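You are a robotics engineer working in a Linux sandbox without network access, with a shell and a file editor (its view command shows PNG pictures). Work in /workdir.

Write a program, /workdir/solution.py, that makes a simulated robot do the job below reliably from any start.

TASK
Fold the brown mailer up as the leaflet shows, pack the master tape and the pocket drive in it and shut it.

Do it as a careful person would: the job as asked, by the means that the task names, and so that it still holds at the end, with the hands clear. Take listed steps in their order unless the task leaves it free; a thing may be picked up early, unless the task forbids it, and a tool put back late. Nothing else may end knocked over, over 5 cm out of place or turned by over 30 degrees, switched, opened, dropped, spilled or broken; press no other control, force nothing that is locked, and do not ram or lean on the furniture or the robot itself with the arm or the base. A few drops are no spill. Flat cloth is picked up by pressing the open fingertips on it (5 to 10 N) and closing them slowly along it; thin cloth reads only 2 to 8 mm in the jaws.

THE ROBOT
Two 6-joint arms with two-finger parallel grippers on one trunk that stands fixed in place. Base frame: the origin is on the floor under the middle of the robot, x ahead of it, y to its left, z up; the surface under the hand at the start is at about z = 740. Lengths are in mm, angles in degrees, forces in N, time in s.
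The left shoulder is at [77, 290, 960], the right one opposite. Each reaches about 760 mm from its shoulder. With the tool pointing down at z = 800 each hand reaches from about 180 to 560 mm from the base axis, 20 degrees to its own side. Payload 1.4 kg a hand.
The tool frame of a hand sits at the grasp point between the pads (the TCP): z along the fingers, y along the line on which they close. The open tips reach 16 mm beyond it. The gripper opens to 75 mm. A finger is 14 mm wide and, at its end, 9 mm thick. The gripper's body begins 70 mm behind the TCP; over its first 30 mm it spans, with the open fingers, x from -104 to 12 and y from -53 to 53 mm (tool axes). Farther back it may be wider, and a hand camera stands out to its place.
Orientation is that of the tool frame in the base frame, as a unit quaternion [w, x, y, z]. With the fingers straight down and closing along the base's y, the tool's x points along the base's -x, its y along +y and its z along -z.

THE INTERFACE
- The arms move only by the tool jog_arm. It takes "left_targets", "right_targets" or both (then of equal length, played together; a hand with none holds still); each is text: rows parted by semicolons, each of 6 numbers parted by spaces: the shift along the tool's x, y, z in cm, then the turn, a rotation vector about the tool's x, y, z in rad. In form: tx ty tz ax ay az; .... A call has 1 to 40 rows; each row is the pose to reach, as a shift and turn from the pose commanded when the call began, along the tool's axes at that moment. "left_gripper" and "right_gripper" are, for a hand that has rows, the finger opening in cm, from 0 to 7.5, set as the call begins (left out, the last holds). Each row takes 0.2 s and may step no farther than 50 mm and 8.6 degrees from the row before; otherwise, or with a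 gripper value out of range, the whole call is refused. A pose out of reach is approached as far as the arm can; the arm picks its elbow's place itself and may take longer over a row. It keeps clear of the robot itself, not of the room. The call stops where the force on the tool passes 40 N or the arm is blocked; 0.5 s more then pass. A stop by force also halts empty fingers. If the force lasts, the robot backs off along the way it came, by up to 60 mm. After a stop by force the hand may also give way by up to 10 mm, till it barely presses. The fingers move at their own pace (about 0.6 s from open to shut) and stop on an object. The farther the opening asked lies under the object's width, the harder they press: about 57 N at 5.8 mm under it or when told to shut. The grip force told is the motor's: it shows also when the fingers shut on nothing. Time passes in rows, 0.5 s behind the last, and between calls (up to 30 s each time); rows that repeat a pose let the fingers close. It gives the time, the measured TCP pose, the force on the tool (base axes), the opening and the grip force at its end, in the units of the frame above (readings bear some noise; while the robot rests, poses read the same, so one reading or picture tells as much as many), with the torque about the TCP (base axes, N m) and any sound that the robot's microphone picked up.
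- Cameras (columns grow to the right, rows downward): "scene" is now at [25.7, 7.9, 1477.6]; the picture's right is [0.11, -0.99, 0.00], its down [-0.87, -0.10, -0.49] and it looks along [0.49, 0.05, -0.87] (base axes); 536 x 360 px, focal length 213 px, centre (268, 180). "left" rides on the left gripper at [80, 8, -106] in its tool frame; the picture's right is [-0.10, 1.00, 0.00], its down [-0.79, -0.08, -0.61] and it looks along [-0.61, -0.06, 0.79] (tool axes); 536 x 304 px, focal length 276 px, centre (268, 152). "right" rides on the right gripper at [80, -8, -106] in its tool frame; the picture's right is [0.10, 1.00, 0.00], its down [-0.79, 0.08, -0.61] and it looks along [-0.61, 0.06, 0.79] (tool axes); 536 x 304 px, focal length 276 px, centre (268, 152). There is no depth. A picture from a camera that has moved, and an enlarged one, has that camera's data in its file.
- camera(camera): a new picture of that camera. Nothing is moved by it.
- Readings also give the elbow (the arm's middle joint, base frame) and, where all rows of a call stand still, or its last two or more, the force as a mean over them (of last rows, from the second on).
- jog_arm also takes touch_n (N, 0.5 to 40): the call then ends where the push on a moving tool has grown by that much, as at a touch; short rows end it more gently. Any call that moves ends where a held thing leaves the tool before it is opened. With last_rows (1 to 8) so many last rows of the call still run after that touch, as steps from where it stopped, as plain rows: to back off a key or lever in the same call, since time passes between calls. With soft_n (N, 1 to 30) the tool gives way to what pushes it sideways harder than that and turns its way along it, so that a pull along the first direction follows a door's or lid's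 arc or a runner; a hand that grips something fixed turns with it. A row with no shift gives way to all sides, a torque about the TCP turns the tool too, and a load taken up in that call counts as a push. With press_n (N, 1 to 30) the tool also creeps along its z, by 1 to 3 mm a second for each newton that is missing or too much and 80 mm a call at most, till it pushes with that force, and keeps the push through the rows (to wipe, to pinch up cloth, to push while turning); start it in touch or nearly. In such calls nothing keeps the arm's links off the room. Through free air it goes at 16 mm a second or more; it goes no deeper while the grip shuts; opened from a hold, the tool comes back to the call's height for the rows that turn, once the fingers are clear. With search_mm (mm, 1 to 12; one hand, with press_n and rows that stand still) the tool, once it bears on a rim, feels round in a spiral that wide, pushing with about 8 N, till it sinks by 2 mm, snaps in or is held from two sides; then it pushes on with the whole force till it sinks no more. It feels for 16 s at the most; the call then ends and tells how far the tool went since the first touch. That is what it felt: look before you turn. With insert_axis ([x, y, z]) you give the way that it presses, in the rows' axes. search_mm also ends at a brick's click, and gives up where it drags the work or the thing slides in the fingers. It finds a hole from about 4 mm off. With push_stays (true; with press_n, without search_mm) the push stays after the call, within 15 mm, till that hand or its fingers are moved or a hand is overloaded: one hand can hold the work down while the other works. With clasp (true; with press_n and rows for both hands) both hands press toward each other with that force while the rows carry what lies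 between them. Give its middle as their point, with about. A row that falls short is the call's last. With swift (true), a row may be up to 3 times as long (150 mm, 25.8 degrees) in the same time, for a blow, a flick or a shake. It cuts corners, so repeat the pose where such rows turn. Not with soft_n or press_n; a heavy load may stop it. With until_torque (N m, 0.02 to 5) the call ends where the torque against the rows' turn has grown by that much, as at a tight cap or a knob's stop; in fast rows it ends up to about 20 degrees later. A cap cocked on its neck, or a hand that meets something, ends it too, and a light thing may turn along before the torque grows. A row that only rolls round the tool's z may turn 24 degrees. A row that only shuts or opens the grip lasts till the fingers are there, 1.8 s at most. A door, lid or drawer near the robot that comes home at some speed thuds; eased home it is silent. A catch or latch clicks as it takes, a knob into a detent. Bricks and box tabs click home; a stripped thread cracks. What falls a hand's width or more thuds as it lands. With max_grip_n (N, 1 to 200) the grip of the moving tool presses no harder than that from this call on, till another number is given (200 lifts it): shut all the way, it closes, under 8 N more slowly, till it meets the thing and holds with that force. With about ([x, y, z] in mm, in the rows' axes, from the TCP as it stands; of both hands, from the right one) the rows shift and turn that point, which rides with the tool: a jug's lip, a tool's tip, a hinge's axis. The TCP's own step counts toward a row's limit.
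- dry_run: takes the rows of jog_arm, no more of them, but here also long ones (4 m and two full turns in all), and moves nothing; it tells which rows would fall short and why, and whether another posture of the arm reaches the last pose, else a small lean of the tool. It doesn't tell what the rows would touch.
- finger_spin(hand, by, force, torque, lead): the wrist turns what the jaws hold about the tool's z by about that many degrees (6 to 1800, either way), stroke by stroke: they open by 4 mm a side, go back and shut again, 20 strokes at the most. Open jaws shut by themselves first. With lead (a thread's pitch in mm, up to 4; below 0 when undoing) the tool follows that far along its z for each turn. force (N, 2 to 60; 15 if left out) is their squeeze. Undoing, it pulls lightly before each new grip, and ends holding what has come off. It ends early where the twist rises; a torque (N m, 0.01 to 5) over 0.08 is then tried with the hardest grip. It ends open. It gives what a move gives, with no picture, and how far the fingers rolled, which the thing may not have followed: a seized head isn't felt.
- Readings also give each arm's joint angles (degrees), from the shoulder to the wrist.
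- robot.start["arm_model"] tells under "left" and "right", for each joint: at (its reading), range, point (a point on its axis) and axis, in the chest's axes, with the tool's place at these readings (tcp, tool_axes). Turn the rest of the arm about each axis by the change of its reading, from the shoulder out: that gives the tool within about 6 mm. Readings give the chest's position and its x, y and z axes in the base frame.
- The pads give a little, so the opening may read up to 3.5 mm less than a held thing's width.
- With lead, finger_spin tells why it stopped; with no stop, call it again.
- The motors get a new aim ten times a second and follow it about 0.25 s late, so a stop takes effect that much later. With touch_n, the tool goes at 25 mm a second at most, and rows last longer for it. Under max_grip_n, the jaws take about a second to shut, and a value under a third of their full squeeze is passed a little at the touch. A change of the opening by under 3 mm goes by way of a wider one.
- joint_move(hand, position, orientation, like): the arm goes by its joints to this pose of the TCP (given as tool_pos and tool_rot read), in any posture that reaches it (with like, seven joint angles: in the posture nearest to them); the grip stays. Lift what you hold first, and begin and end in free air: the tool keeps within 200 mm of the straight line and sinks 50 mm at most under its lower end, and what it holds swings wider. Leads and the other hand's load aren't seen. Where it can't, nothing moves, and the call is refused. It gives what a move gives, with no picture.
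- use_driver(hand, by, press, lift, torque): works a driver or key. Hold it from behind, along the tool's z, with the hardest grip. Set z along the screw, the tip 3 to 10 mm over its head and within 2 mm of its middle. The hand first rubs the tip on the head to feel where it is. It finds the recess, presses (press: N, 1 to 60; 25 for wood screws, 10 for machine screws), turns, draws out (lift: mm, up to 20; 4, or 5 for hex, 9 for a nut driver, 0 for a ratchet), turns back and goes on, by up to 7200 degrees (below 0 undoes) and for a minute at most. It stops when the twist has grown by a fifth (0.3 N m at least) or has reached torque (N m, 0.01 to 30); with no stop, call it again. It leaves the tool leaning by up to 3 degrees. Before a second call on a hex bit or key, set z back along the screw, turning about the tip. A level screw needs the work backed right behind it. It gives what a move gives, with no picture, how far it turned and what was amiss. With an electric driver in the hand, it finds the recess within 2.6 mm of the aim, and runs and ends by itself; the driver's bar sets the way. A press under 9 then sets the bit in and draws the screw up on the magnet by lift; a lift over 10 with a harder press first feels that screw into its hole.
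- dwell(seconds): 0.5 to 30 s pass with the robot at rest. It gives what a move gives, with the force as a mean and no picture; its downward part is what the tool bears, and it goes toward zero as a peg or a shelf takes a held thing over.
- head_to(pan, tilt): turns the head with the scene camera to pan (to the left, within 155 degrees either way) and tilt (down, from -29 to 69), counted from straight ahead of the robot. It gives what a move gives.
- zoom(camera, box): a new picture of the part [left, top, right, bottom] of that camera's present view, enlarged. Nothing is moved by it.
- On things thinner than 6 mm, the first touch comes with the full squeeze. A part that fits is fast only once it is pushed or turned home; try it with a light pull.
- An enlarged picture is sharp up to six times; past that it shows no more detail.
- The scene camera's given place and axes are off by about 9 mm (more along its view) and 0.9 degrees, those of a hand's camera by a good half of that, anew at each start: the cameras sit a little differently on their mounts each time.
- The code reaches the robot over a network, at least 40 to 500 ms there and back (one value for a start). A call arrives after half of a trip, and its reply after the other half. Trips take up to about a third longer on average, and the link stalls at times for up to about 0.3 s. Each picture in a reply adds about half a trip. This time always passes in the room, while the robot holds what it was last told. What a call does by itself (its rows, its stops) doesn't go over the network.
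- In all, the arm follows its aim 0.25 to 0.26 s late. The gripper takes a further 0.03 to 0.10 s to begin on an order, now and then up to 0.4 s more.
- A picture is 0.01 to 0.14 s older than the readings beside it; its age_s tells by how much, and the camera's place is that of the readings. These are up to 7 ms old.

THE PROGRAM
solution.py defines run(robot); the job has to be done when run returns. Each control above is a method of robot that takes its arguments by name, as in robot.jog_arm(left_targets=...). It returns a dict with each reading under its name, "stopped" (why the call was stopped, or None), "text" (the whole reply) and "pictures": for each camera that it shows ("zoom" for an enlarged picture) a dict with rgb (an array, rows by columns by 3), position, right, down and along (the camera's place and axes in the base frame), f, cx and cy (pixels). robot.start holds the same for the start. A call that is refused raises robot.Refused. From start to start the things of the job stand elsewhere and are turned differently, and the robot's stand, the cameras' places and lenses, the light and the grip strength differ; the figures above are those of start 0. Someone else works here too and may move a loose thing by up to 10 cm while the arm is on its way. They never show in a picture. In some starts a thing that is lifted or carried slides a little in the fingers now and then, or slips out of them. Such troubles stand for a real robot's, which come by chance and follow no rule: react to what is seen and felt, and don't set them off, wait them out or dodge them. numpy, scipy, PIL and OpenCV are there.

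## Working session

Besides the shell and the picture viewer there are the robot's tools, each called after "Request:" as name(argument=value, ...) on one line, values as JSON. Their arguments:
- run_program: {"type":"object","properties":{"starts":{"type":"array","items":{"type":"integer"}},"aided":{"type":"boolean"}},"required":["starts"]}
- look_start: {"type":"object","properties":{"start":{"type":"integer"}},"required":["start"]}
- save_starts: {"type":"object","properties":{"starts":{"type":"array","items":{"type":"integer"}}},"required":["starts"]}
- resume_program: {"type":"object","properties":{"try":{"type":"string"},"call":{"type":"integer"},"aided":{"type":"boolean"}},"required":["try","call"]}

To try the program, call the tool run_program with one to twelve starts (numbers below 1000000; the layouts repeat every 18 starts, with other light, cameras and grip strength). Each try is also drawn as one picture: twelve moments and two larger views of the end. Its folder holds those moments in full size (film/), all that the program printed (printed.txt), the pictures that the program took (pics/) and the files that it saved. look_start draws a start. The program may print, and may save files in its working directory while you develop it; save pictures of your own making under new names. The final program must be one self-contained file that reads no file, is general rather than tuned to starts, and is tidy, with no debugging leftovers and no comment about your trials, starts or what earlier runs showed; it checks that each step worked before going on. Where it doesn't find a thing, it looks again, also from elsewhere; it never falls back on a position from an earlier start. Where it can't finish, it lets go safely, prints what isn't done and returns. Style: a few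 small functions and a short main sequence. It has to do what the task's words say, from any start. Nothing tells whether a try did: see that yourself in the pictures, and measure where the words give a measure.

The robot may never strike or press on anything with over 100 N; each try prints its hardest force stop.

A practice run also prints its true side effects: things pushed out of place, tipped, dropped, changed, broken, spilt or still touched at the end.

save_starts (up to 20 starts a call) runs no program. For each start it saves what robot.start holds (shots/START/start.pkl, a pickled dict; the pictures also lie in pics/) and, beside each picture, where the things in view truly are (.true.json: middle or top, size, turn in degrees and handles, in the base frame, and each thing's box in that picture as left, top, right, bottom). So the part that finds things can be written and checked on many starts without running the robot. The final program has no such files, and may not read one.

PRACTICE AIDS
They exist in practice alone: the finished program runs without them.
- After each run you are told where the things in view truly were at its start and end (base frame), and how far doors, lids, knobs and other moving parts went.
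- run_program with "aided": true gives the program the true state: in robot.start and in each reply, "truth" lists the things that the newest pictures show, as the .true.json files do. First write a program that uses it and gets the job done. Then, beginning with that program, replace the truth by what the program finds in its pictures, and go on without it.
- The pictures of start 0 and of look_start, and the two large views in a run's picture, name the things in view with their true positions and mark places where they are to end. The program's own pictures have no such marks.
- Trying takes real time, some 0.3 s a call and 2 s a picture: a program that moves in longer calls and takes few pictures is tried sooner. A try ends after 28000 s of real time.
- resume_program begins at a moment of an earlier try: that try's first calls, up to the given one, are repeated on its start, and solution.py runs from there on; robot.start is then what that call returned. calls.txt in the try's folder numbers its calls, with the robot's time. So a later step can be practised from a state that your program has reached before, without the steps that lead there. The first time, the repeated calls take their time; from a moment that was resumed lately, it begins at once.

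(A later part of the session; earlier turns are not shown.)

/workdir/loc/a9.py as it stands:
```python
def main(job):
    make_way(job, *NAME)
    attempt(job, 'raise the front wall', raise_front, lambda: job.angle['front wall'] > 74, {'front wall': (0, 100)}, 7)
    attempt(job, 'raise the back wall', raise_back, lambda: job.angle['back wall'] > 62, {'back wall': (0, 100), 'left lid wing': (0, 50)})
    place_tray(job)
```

```bash
cd /workdir; cat src/p_fold.py src/x_dev.py
```

```text
class Flap:
    """A wall of the mailer, and the point of an edge by which a hand raises it."""

    def __init__(self, name, side, pivot, edge, moment):
        self.name, self.side = name, side
        self.pivot = vec(*pivot, 1.5)
        self.radius = np.linalg.norm(vec(*edge, 1.5) - self.pivot)
        self.out = (vec(*edge, 1.5) - self.pivot) / self.radius
        self.force = moment / self.radius

    def along(self, angle):
        return self.out * cos(angle) + Z * sin(angle)

    def normal(self, angle):
        return Z * cos(angle) - self.out * sin(angle)

    def edge(self, angle):
        return self.pivot + self.radius * self.along(angle)

    def behind(self, angle, overlap):
        """Where the fingertips are when they lie against the flap, so far below its edge."""
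        point = self.edge(angle) - overlap * self.along(max(angle, 90)) + 8 * self.out
        return np.maximum(point, (-np.inf, -np.inf, 3))


def break_crease(job, flap, R, top, squeeze, slant=(0, 0, 0)):
    """Slides the shut fingers over the table against the edge of a flat wall and lifts it by friction."""
    side, out = flap.side, flap.out
    beside = flap.edge(0) + 14 * out + 3 * Z
    job.go(side, at(beside + 70 * Z, R), at(beside + 10 * Z, R), speed=220, grip=0)
    job.go(side, at(beside - 6 * Z, R), at(beside - 6 * Z, R, -3.5 * Z), speed=40)
    start = job.now(side).p - 6 * out
    job.go(side, *[at(start, R, -share * min(squeeze[1][0], 7.5) * (out + slant) - 3.5 * Z) for share in np.linspace(.3, 1, 8)])
    offset = job.now(side).p - flap.edge(0)
    report(job, 'touch', ini(flap.name), side, -side)
    if abs(offset @ out - 7) > 9:
        raise Failed('the fingers missed the edge of the ' + flap.name)
    way = [at(flap.edge(a) + offset, R, flap.force * min(1, a / 8) * flap.normal(a) - np.interp(a, *squeeze) * (flap.along(a) + slant))
           for a in (0, 3, *np.arange(top, 6, -10)[::-1])]
    job.go(side, *way, speed=flap.radius * .8)
    report(job, 'lift', ini(flap.name), side, -side)
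    job.go(side, at(job.now(side).p + 8 * out, R), at(flap.edge(top / 2) + 25 * out + 12 * Z, R), speed=150)


def push_over(job, flap, stance, top, overlap, last):
    """Gets behind a wall that has begun to rise, pushes it on to the top angle and holds it there. Stance gives the hand's rotation at each angle."""
    side, start = flap.side, job.angle[flap.name]
    first = flap.behind(start, overlap) + 14 * flap.out
    job.go(side, at(first + 10 * flap.out + (overlap + 20) * Z, stance(start)), at(first, stance(start)), speed=220, grip=0)
    way = [at(flap.behind(a, overlap), stance(a), flap.force * np.interp(a, [start, start + 12], [0, 1])
              * (np.interp(a, [start, start * 1.5 + 25], [0, 1]) * flap.normal(a) - np.interp(a, [35, 50, 80], [.8, .6, 0]) * flap.along(a)))
           for a in np.linspace(start, top, 14)]
    job.go(side, *way, at(flap.behind(top, overlap), stance(top), last * flap.force * flap.normal(top)), speed=flap.radius)
    job.hands.dwell(7)
    report(job, 'over', ini(flap.name) + ' l llw', side, -side)
    job.go(side, *[at(flap.behind(a, overlap), stance(a)) for a in np.linspace(top - 10, 65, 6)], at(flap.behind(62, -25), stance(62)), speed=200)
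    report(job, 'rest', ini(flap.name) + ' l llw', side, -side)


def raise_front(job):
    flap = Flap('front wall', 1, (26, -51.5), (26, -112.3), 265)
    if job.angle[flap.name] < 8:
        hold(job, -1, (0, 22), hand(-1, near=-33, roll=90), (0, -4, -18))
        break_crease(job, flap, hand(1, roll=-90), 50, ([15, 50], [8, 7.5]))
    else:
        hold(job, -1, (-10, 62), hand(-1, near=-33, roll=90), (0, -3, -15))
        push_over(job, flap, lambda angle: hand(1, 10, 15, -90), 148, 13, 2.8)


def raise_back(job):
    """The half-raised lid outweighs the floor and tips it, so its angle is measured with the floor held down."""
    flap = Flap('back wall', -1, (-92, 51.5), (-92, 199), 265)
    if job.angle[flap.name] < 35:
        hold(job, 1, (-20, 5), hand(1, out=30, roll=60), (0, 3, -18))
        look(job, {flap.name: (0, 40)})
        for _ in range(3):
            if job.angle[flap.name] < 6:
                break_crease(job, flap, hand(-1, roll=71), 55, ([15, 50], [8, 5]), -.3 * X)
                make_way(job, -1)
                look(job, {flap.name: (0, 40)})
        lift_off(job, 1)
    if job.angle[flap.name] >= 6:
        hold(job, 1, (141, 0), hand(1, out=33, near=21), (0, 0, -18))
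        push_over(job, flap, lambda angle: hand(-1, np.interp(angle, [105, 145], [39, 15]), roll=85), 145, 18, 1.3)


EAR_STANCES = {'back': ([0, 60, 100], [(42, -10, -25), (45, 10, -30), (45, 28, -30)]),
               'front': ([0, 60, 130], [(40, 18, 100), (45, 15, 90), (45, 8, 80)])}


def fold_ear(job, side, end):
    """Pushes an ear round low down, so that its wall stays upright."""
    name, toward = '%s %s ear' % (NAME[side], end), 1 if end == 'back' else -1

    def behind(angle, gap=10, radius=36, force=0):
        frame = panel_frames({**job.angle, name: angle})[name]
        knots, stances = EAR_STANCES[end]
        R = hand(side, *(np.interp(angle, knots, column) for column in zip(*stances)))
        return at(frame((side * (80 + radius), toward * 65, -gap)), R, force * frame.R @ Z)
    start = job.angle[name]
    first = behind(start, 22, 85)[0]
    job.go(side, at(first.p + 70 * Z, first.R), at(first.p, first.R), behind(start, 22), speed=200, grip=0)
    job.go(side, *[behind(a, force=np.interp(a - start, [0, 15], [0, 3])) for a in np.linspace(start, 146, 14)], speed=45)
    job.hands.dwell(3)
    report(job, 'ear', ini(name) + ' fw bw', side, -side)
    last = behind(146)[0]
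    job.go(side, behind(125), behind(110), at(behind(110)[0].p + (side * 45, 0, 70), last.R), speed=150)
    report(job, 'rest', ini(name) + ' fw bw', side, -side)


def fold_ears(job, side):
    grip_front(job, -side)
    report(job, 'grip', 'fw', -side)
    for end in ('back', 'front'):
        if job.angle['%s %s ear' % (NAME[side], end)] < 68:
            fold_ear(job, side, end)


def by_finger(side, point, R, opening, push=(0, 0, 0)):
    """The waypoint that puts the middle of one finger's tip on a point: the inner finger, or the front one if the hand is rolled."""
    return at(point + R @ (0, -side * (opening / 2 + 4), 4), R, push)


def side_parts(side):
    return [NAME[side] + part for part in (' outer wall', ' wall top', ' inner wall')]


def behind_strip(side, outer, bend, across=0., along=0., gap=5):
    """The waypoint that lays the inner finger on the end of a side flap whose two upper creases share the bend."""
    parts, slope = side_parts(side), outer + bend
    frame = panel_frames(dict(zip(parts, (outer, bend / 2, bend / 2))))[parts[2]]
    lean, near = np.interp(slope, [60, 130, 180, 240], [0, 15, 15, 0]), np.interp(slope, [40, 100], [0, 32])
    point = frame((side * 209.5, np.interp(slope, [40, 120], [-20, -13]), -1.5)) - turn(-side * Y, max(slope, 90 - lean)) @ (side * 20, 0, gap)
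    return by_finger(side, np.maximum(point, (-np.inf, -np.inf, 8)), hand(side, lean, near), 62, frame.R @ (-side * along, 0, across))


def roll_over(job, side):
    """Pushes a half-raised side flap up, over the ears and down with one finger, while the other comes to lie outside."""
    names = ' '.join(map(ini, side_parts(side)))
    outer, top, inner = (job.angle[name] for name in side_parts(side))
    bend, first = top + inner, behind_strip(side, outer, top + inner, gap=20)[0]
    job.go(side, at(first.p + (side * 10, 0, 60), first.R), at(first.p, first.R), speed=220, grip=62)
    steps = [(o, bend + np.interp(o - outer, [0, 20], [0, 22]), np.interp(o - outer, [0, 15], [.5, 1.7]), np.interp(o + bend, [30, 70], [2, 0]))
             for o in np.linspace(outer, 90, 7)]
    steps += [(90, b, 3.3, np.interp(b, [90, 130], [0, -2])) for b in np.linspace(min(bend + 22, 130), 152, 9)[1:]]
    for i in range(0, len(steps), 5):
        job.go(side, *(behind_strip(side, *step) for step in steps[i:i + 5]), speed=70)
        report(job, 'roll %d %d' % steps[i + 4][:2], names + ' fw bw l llw', side)


def stroke_down(job, side, lean):
    """Grips the double wall, pushes down and eases the grip till the fingers slide, so that they drag the inner wall along."""
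    R, clicks, x = hand(side, lean, 32), job.hands.clicks, job.now(side).p[0]
    job.hands.grip(side, 14)
    job.go(side, at((x, -10, 36), R))
    job.hands.grip(side, 0, 20)
    job.go(side, at((x, -10, 36), R, -20 * Z), speed=30)
    start = job.now(side).p[2]
    report(job, 'loaded', ' '.join(map(ini, side_parts(side))), side)
    for squeeze in 14, 11, 9, 7.5, 6, 4.5:
        if job.hands.clicks == clicks and job.now(side).p[2] > start - 8:
            job.hands.grip(side, 0, squeeze)
            report(job, 'ease %g' % squeeze, ' '.join(map(ini, side_parts(side))), side)
    job.go(side, at(job.now(side).p, R))


def stroke_old(job, side, squeeze, lean):
    R, clicks, x = hand(side, lean, 32), job.hands.clicks, job.now(side).p[0]
    job.hands.grip(side, 14)
    job.go(side, at((x, -10, 39), R))
    job.hands.grip(side, 0, squeeze)
    for share in 1.7, 2.2, 2.8:
        if job.hands.clicks == clicks and job.now(side).p[2] > 25:
            job.go(side, at((x, -10, 32), R, -share * squeeze * Z), speed=30)
            report(job, 'stroke', ' '.join(map(ini, side_parts(side))), side)
    job.go(side, at(job.now(side).p, R))


def latch(job, side):
    """Squeezes the double wall shut, and strokes the inner wall down till its tab clicks into the slot."""
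    names = ' '.join(map(ini, side_parts(side))) + ' fw bw'
    R, clicks = hand(side, 0, 32), job.hands.clicks
    job.go(side, *[at((side * 84, -10, 26), R, -6 * Z)] * 2, grip=46)
    job.go(side, at((side * 79, -10, job.now(side).p[2]), R))
    report(job, 'deep', names, side)
    for squeeze, lean in (0, 0), (0, 2), (0, -2), (6, 0), (7, 2), (6, -2), (8.5, 1), (5, 4), (8, -1):
        if job.hands.clicks == clicks and job.hands.grip(side, 0) > 11:
            report(job, 'jam', names, side)
            job.go(side, at(job.now(side).p, R, 4 * Z), at(job.now(side).p, R))
        report(job, 'shut', names, side)
        if job.hands.clicks > clicks:
            break
        stroke_old(job, side, squeeze, lean) if squeeze else stroke_down(job, side, lean)


def flatten_wing(job):
    """Pushes back the wing by which the back wall was raised, as it would stand in the side flap's way."""
    R = hand(-1, 35, 10, 90)
    job.go(-1, at((-135, 5, 150), R), at((-108, 12, 118), R), speed=200, grip=0)
    job.go(-1, at((-108, 60, 118), R, 2.5 * Y), speed=60)
    report(job, 'flatten', 'llw l bw', -1)
    job.go(-1, at((-108, 25, 118), R), at((-150, 5, 140), R), speed=150)
    report(job, 'flat', 'llw l bw', -1)


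def raise_side(job, side):
    """Lifts a side flap off the table, and tells whether a finger fits under its end."""
    names = side_parts(side)

    def risen():
        return panel_frames(job.angle)[names[2]]((side * 209.5, 0, 0))[2] >= 15
    for _ in range(3):
        if not risen():
            break_crease(job, Flap(names[0], side, (side * 83.3, -27), (side * 209.5, -27), 160), hand(side), 55, ([3, 15], [6, 3]))
            make_way(job, side)
            look(job, dict.fromkeys(names[:2], (0, 50)))
    return risen()


def fold_side(job, side):
    """One hand holds the mailer by its lid while the other rolls a side flap over the ears."""
    place_tray(job, side)
    grip_panel(job, -side, 'lid', (-side * 57, 50, 91), hand(-side, 55, 1, 90), 15)
    report(job, 'held', 'fw bw l', -side)
    look(job, {'back wall': (60, 100), 'left lid wing': (-24, 48)} if side < 0 else {'back wall': (60, 100)})
    if side < 0 and job.angle['left lid wing'] > 4:
        flatten_wing(job)
        make_way(job, -1)
        look(job, {'left lid wing': (-24, 48)})
    if raise_side(job, side):
        roll_over(job, side)
        clicks = job.hands.clicks
        try:
            latch(job, side)
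        finally:
            job.hands.grip(side, 40)
            if job.hands.clicks == clicks:  # a loose inner wall would hook the finger
                job.go(side, *(behind_strip(side, *step) for step in ((90, 150), (90, 130), (80, 110), (60, 100), (45, 90, 0, 0, 25))), speed=60, grip=62)
                report(job, 'backed', ' '.join(map(ini, side_parts(side))), side)


def fold_walls(job):
    attempt(job, 'raise the front wall', raise_front, lambda: job.angle['front wall'] > 74, {'front wall': (0, 100)}, 7)
    attempt(job, 'raise the back wall', raise_back, lambda: job.angle['back wall'] > 62, {'back wall': (0, 100), 'left lid wing': (0, 50)})
    mark(job, 'back')
    place_tray(job)
    for side in NAME:
        ears = ['%s %s ear' % (NAME[side], end) for end in ('back', 'front')]
        attempt(job, 'fold the %s ears' % NAME[side], lambda job: fold_ears(job, side), lambda: min(job.angle[ear] for ear in ears) > 68,
                {'back wall': (56, 100), **dict.fromkeys(ears, (0, 110))}, 3)
    mark(job, 'ears')
    for side in NAME:
        parts = side_parts(side)
        attempt(job, 'fold the %s wall' % NAME[side], lambda job: fold_side(job, side), lambda: sum(job.angle[part] for part in parts) > 245,
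                {'back wall': (56, 100), **dict.fromkeys(parts[:2], (2, 90))})
    mark(job, 'tray')


# ---- development helpers (truth based)
import pickle
np.set_printoptions(precision=1, suppress=True, linewidth=200)
TRUTH, MARGIN, MARKS, CALLS = {}, {}, {}, [0]
def SIM(r): return type(r).__name__ == 'Sim'
import builtins
def print(*a): builtins.print(*a, file=LOG or None, flush=True)
LOG = None
VAR = 0
def say(*a): print(*a)
def ini(n): return ''.join(w[0] for w in n.split())
_note = Hands.note
def _dev_note(self, reply):
    CALLS[0] += 1
    for t in TRUTH.values(): t['old'] = 1
    for t in reply.get('truth') or []:
        TRUTH[t['name'].replace('brown mailer ', '')] = dict(t)
    self.last = reply if 'time_s' in reply else getattr(self, 'last', {})
    if reply.get('stopped'): print('STOPPED', reply['stopped'])
    for line in reply['text'].split('\n'):
        if not line.startswith(('time_s', 'left_', 'right_', 'chest', 'head pan', 'stops so', 'stopped', 'picture', 'left joints allow', 'right joints allow')) and line.strip() and not reply.get('pictures'): print('  TEXT#%d' % CALLS[0], line[:330])
    return _note(self, reply)
Hands.note = _dev_note
def _dev_check(self, arm, q, miss):
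    m = np.degrees(np.minimum(q - arm.limits[0], arm.limits[1] - q))
    if miss > 1 and miss >= MARGIN.get(arm.name, (0,))[0]: MARGIN[arm.name] = (round(miss), np.degrees(q).round().astype(int).tolist())
    if miss > 25: raise Failed('a pose is out of reach of the %s hand' % arm.name)
Hands.check = _dev_check
_loaded = Arm.loaded
def _dev_loaded(self, pose, push, q):
    out = _loaded(self, pose, push, q); t = np.degrees(self.forward(out[1])[1][:3].T @ push / 1000 / STIFFNESS)
    if np.abs(t).max() > 13.5: MARGIN['trail ' + self.name] = max(MARGIN.get('trail ' + self.name, 0), round(float(np.abs(t).max()), 1))
    return out
Arm.loaded = _dev_loaded
def tru(k):
    for n, t in TRUTH.items():
        if ini(n) == k and 'now' in t: return '%.0f%s' % (t['now'], '?' if 'old' in t else '')
    return '-'
def report(job, tag, names='', *sides):
    m = TRUTH.get('brown mailer'); r = job.robot
    s = '%-9s #%d t=%.0f ' % (tag, CALLS[0], job.hands.last.get('time_s', 0))
    if m: s += 'box %s %.0f/%s%s ' % (np.round(m['centre']).astype(int), m['yaw'], m['tilt'], '?' if 'old' in m else '')
    s += ' '.join('%s=%s' % (k, tru(k)) for k in names.split())
    for side in sides:
        a = job.hands.arm[side]; s += ' %s %s F %s op %.1f' % (a.name[0].upper(), job.now(side).p, job.box.R.T @ a.force(), a.opening)
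    if MARGIN: s += ' LIMIT %s' % MARGIN; MARGIN.clear()
    if SIM(r):
        if getattr(r, 'guard', (99,))[0] < 25: s += ' GUARD %.0f %s' % r.guard
        r.guard = (99, '')
        if r.hits: s += ' HITS ' + ', '.join('%s|%s %.0f' % (*k, v) for k, v in r.hits.items()); r.hits = {}
        if getattr(r, 'near', 0): s += ' NEAR ' + ' '.join('%s|%s' % k + ('' if k[0][2:] == 'f' else ':%.0f' % v) for k, v in sorted(r.near.items())); r.near = {}
        if getattr(r, 'showc', 0): s += ' C ' + ', '.join('%s|%s %.1f' % (*k, v) for k, v in r.contacts().items())
        if getattr(r, 'auto', 0): r.snap(tag)
    if not (SIM(r) and getattr(r, 'quiet', 0)): print(s)
def looked(job, picture=None):
    m = TRUTH.get('brown mailer')
    s = 'look      #%d fit %.2f box %s %.1f' % (CALLS[0], job.fit, job.box.p, job.box.yaw)
    if m and 'old' not in m: job.off = vec(*(job.box.p[:2] - m['centre'][:2]), job.box.p[2] - 740)
    if m: s += ' err %s %.1f tilt %s' % (job.box.p[:2] - m['centre'][:2], wrap(job.box.yaw - m['yaw']), m['tilt'])
    if not (SIM(job.robot) and getattr(job.robot, 'quiet', 0)): print(s, ' '.join('%s=%.0f(%s)' % (ini(n), a, tru(ini(n))) for n, a in job.angle.items() if abs(a) > 4))
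    if picture is not None:
        frames = picture.seen(job.panels()); im = np.uint8(picture.rgb[..., ::-1] * (.8 + .2 * picture.free[..., None]))
        for u, v in Edges(picture, frames).pixels(frames): im[int(round(v)) % 360, int(round(u)) % 536] = (0, 255, 0)
        cv2.imwrite('look%03d.png' % CALLS[0], im)
        pickle.dump((picture.rgb.astype(np.uint8), picture.free.astype(np.uint8), picture.camera.p, picture.camera.R, picture.f, picture.centre, job.box.p, job.box.R, job.angle, {k: dict(v) for k, v in TRUTH.items()}), open('look%03d.pkl' % CALLS[0], 'wb'))
_hinit = Hands.__init__
def _dev_init(self, robot):
    robot.start.setdefault('arm_model', MODEL)
    robot.start.setdefault('chest position', [0, 0, 960]); robot.start.setdefault('chest axes', np.eye(3))
    global LOG
    if not SIM(robot): LOG = open('log.txt', 'w')
    _hinit(self, robot); self.last = robot.start
Hands.__init__ = _dev_init
def shot(job, point=(0, 0, 30), rad=150):
    if not SIM(job.robot): job.scene_picture(job.box(vec(*point) + CUBE * (rad, rad, 0)))
def hshot(job, side):
    if not SIM(job.robot): keep(job, job.hand_picture(side), 'hand')
def _pack(v): return ('F', v.p.tolist(), v.R.tolist()) if isinstance(v, Frame) else ('A', v.tolist()) if isinstance(v, np.ndarray) else ('D', {k: _pack(x) for k, x in v.items()}) if isinstance(v, dict) else ('V', float(v) if isinstance(v, np.floating) else v)
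def _unpack(v): return Frame(*v[1:]) if v[0] == 'F' else np.array(v[1]) if v[0] == 'A' else {k: _unpack(x) for k, x in v[1].items()} if v[0] == 'D' else v[1]
def state(job):
    return _pack(dict(calls=CALLS[0], job={k: v for k, v in vars(job).items() if k not in ('robot', 'hands', 'scene', 'views', 'gripping', 'table')},
                      scene=job.scene and dict(camera=job.scene.camera, f=job.scene.f, centre=job.scene.centre),
                      arms={s: {k: getattr(a, k) for k in ('sent', 'aim', 'push', 'offset', 'shift', 'mount')} for s, a in job.hands.arm.items()}))
def mark(job, name):
    if SIM(job.robot): pickle.dump((job.robot.save(), state(job)), open(f'/workdir/loc/{name}.pkl', 'wb')); return
    MARKS[name] = state(job); pickle.dump(MARKS, open('marks.pkl', 'wb')); print('MARK', name, CALLS[0])
def resumed(robot, st):
    job = Job(robot); st = _unpack(st); vars(job).update(st['job']); CALLS[0] = st['calls']
    for s, d in st['arms'].items(): vars(job.hands.arm[s]).update(d)
    if st['scene']: job.scene = Picture.__new__(Picture); vars(job.scene).update(st['scene'])
    return job
def saw(job, picture, name, score, item):
    t = TRUTH.get(name); s = 'saw       #%d %s %.2f %s %.0f' % (CALLS[0], name, score, item.p, item.yaw)
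    if t: s += ' err %s %.0f tilt %s%s' % (item.p[:2] - t['centre'][:2], wrap(2 * (item.yaw - t['yaw'])) / 2, t['tilt'], '?' if 'old' in t else '')
    print(s); keep(job, picture, 'item')
def keep(job, picture, tag):
    if not SIM(job.robot): pickle.dump((picture.rgb.astype(np.uint8), picture.free.astype(np.uint8), picture.camera.p, picture.camera.R, picture.f, picture.centre, job.box.p, job.box.R, job.angle, {k: dict(v) for k, v in TRUTH.items()}), open('%s%03d.pkl' % (tag, CALLS[0]), 'wb'))
def start_up(robot):
    if STATE: return resumed(robot, STATE)
    if SIM(robot): return resume(robot, os.environ['M']) if 'M' in os.environ else fresh(robot)
    job = Job(robot)
    survey(job)
    look(job); keep(job, job.scene, 'scene')
    pickle.dump(vars(job.table), open('table.pkl', 'wb'))
    return job
def run(robot):
    job = None
    try: job = start_up(robot); main(job); print('DONE')
    except (Failed, robot.Refused) as e:
        print('GAVE UP', type(e).__name__, e)
        if job: withdraw(job)
```

```bash
cd /workdir; cat /tmp/pk1.py; cat dev/ev.py; cat dev/log.sh; cat /tmp/f.sh; ls runs | tail -30
```

```text
exec(open('/workdir/dev/ev.py').read())
for f in ('d_table',): exec(open(f'/workdir/src/{f}.py').read())
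ims=[]
for s,n,name,lev in (('1',333,'master tape',3),('8',332,'master tape',3),('0',326,'master tape',3),('15',391,'master tape',3),('0',341,'master tape',3),('0',342,'pocket drive',20),('0',357,'pocket drive',20),('8',348,'pocket drive',20),('1',349,'pocket drive',20)):
    job,pic,truth=load(f'/workdir/runs/049_start{s}/item{n}.pkl'); o=[]
    for lab in (True,False):
        _,top,yaw=match_item(pic,name,job.box(lev*Z)+ITEMS[name]*Z,40,4,range(0,360,10),lab)
        sc,top,yaw=match_item(pic,name,top,6,1,yaw+np.arange(-12,13,1.5),lab); o.append(round(float(sc),2))
    print(s,n,name,o); ims.append(cv2.resize(np.uint8(pic.rgb[...,::-1]),None,fx=.8,fy=.8))
cv2.imwrite('/workdir/pics/s.png',np.vstack([np.hstack(ims[i:i+3]) for i in range(0,len(ims),3)]))
import sys,glob,pickle,os,time,numpy as np
def say(*a): pass
def looked(*a): pass
def report(*a): pass
for f in ('a_core','b_model','c_see','m_job'): exec(open(f'/workdir/src/{f}.py').read())
np.set_printoptions(precision=1,suppress=True,linewidth=200)
def ini(n): return ''.join(w[0] for w in n.split())
def load(f):
    rgb,free,p,R,fo,c,bp,bR,angle,truth=pickle.load(open(f,'rb'))
    pic=Picture(dict(rgb=rgb,right=R[:,0],down=R[:,1],along=R[:,2],position=p,f=fo,cx=c[0]+.5,cy=c[1]+.5)); pic.free=np.float32(free)
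    job=Job.__new__(Job); job.box=Frame(bp,bR); job.angle=dict(angle)
    return job,pic,truth
def draw(job,pic):
    frames=pic.seen(job.panels()); im=np.uint8(pic.rgb[...,::-1]).copy()
    for u,v in Edges(pic,frames).pixels(frames): im[int(round(v))%360,int(round(u))%536]=(0,255,0)
    return im
#!/bin/bash
# usage: dev/log.sh RUN [grep -v pattern] [width]
for d in /workdir/runs/$1*; do echo "== $(basename $d)"; grep -Ev "^(view|calibrated|scene|away|MARK${2:+|$2})" $d/log.txt | sed -E 's/ +/ /g; s/\[ /[/g; s/box \[([0-9]+ -?[0-9]+) [0-9]+\]/[\1]/; s/ op -?0\.[0-9]//g; s/([0-9])\.[0-9]?([] ])/\1\2/g' | cut -c1-${3:-200}; done
f() { echo "== $1"; FRONT=120 B="$1" python3 loc/t2.py ${2:-loc/a9.py} 2>&1 | grep -v '^look' | sed -E 's/ +/ /g; s/ (R|L) \[[^]]*\] F \[[^]]*\] op -?[0-9.]+//g; s/ [LR]\.f\|[a-z]+//g; s/ NEAR$//' | cut -c1-260; }
046_start102
046_start12
046_start30
046_start48
046_start66
046_start84
047_start102
047_start12
047_start30
047_start48
047_start66
047_start84
048_start0
048_start1
048_start11
048_start13
048_start15
048_start16
048_start2
048_start3
048_start4
048_start5
048_start8
048_start9
049_start0
049_start1
049_start15
049_start16
049_start3
049_start8
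```

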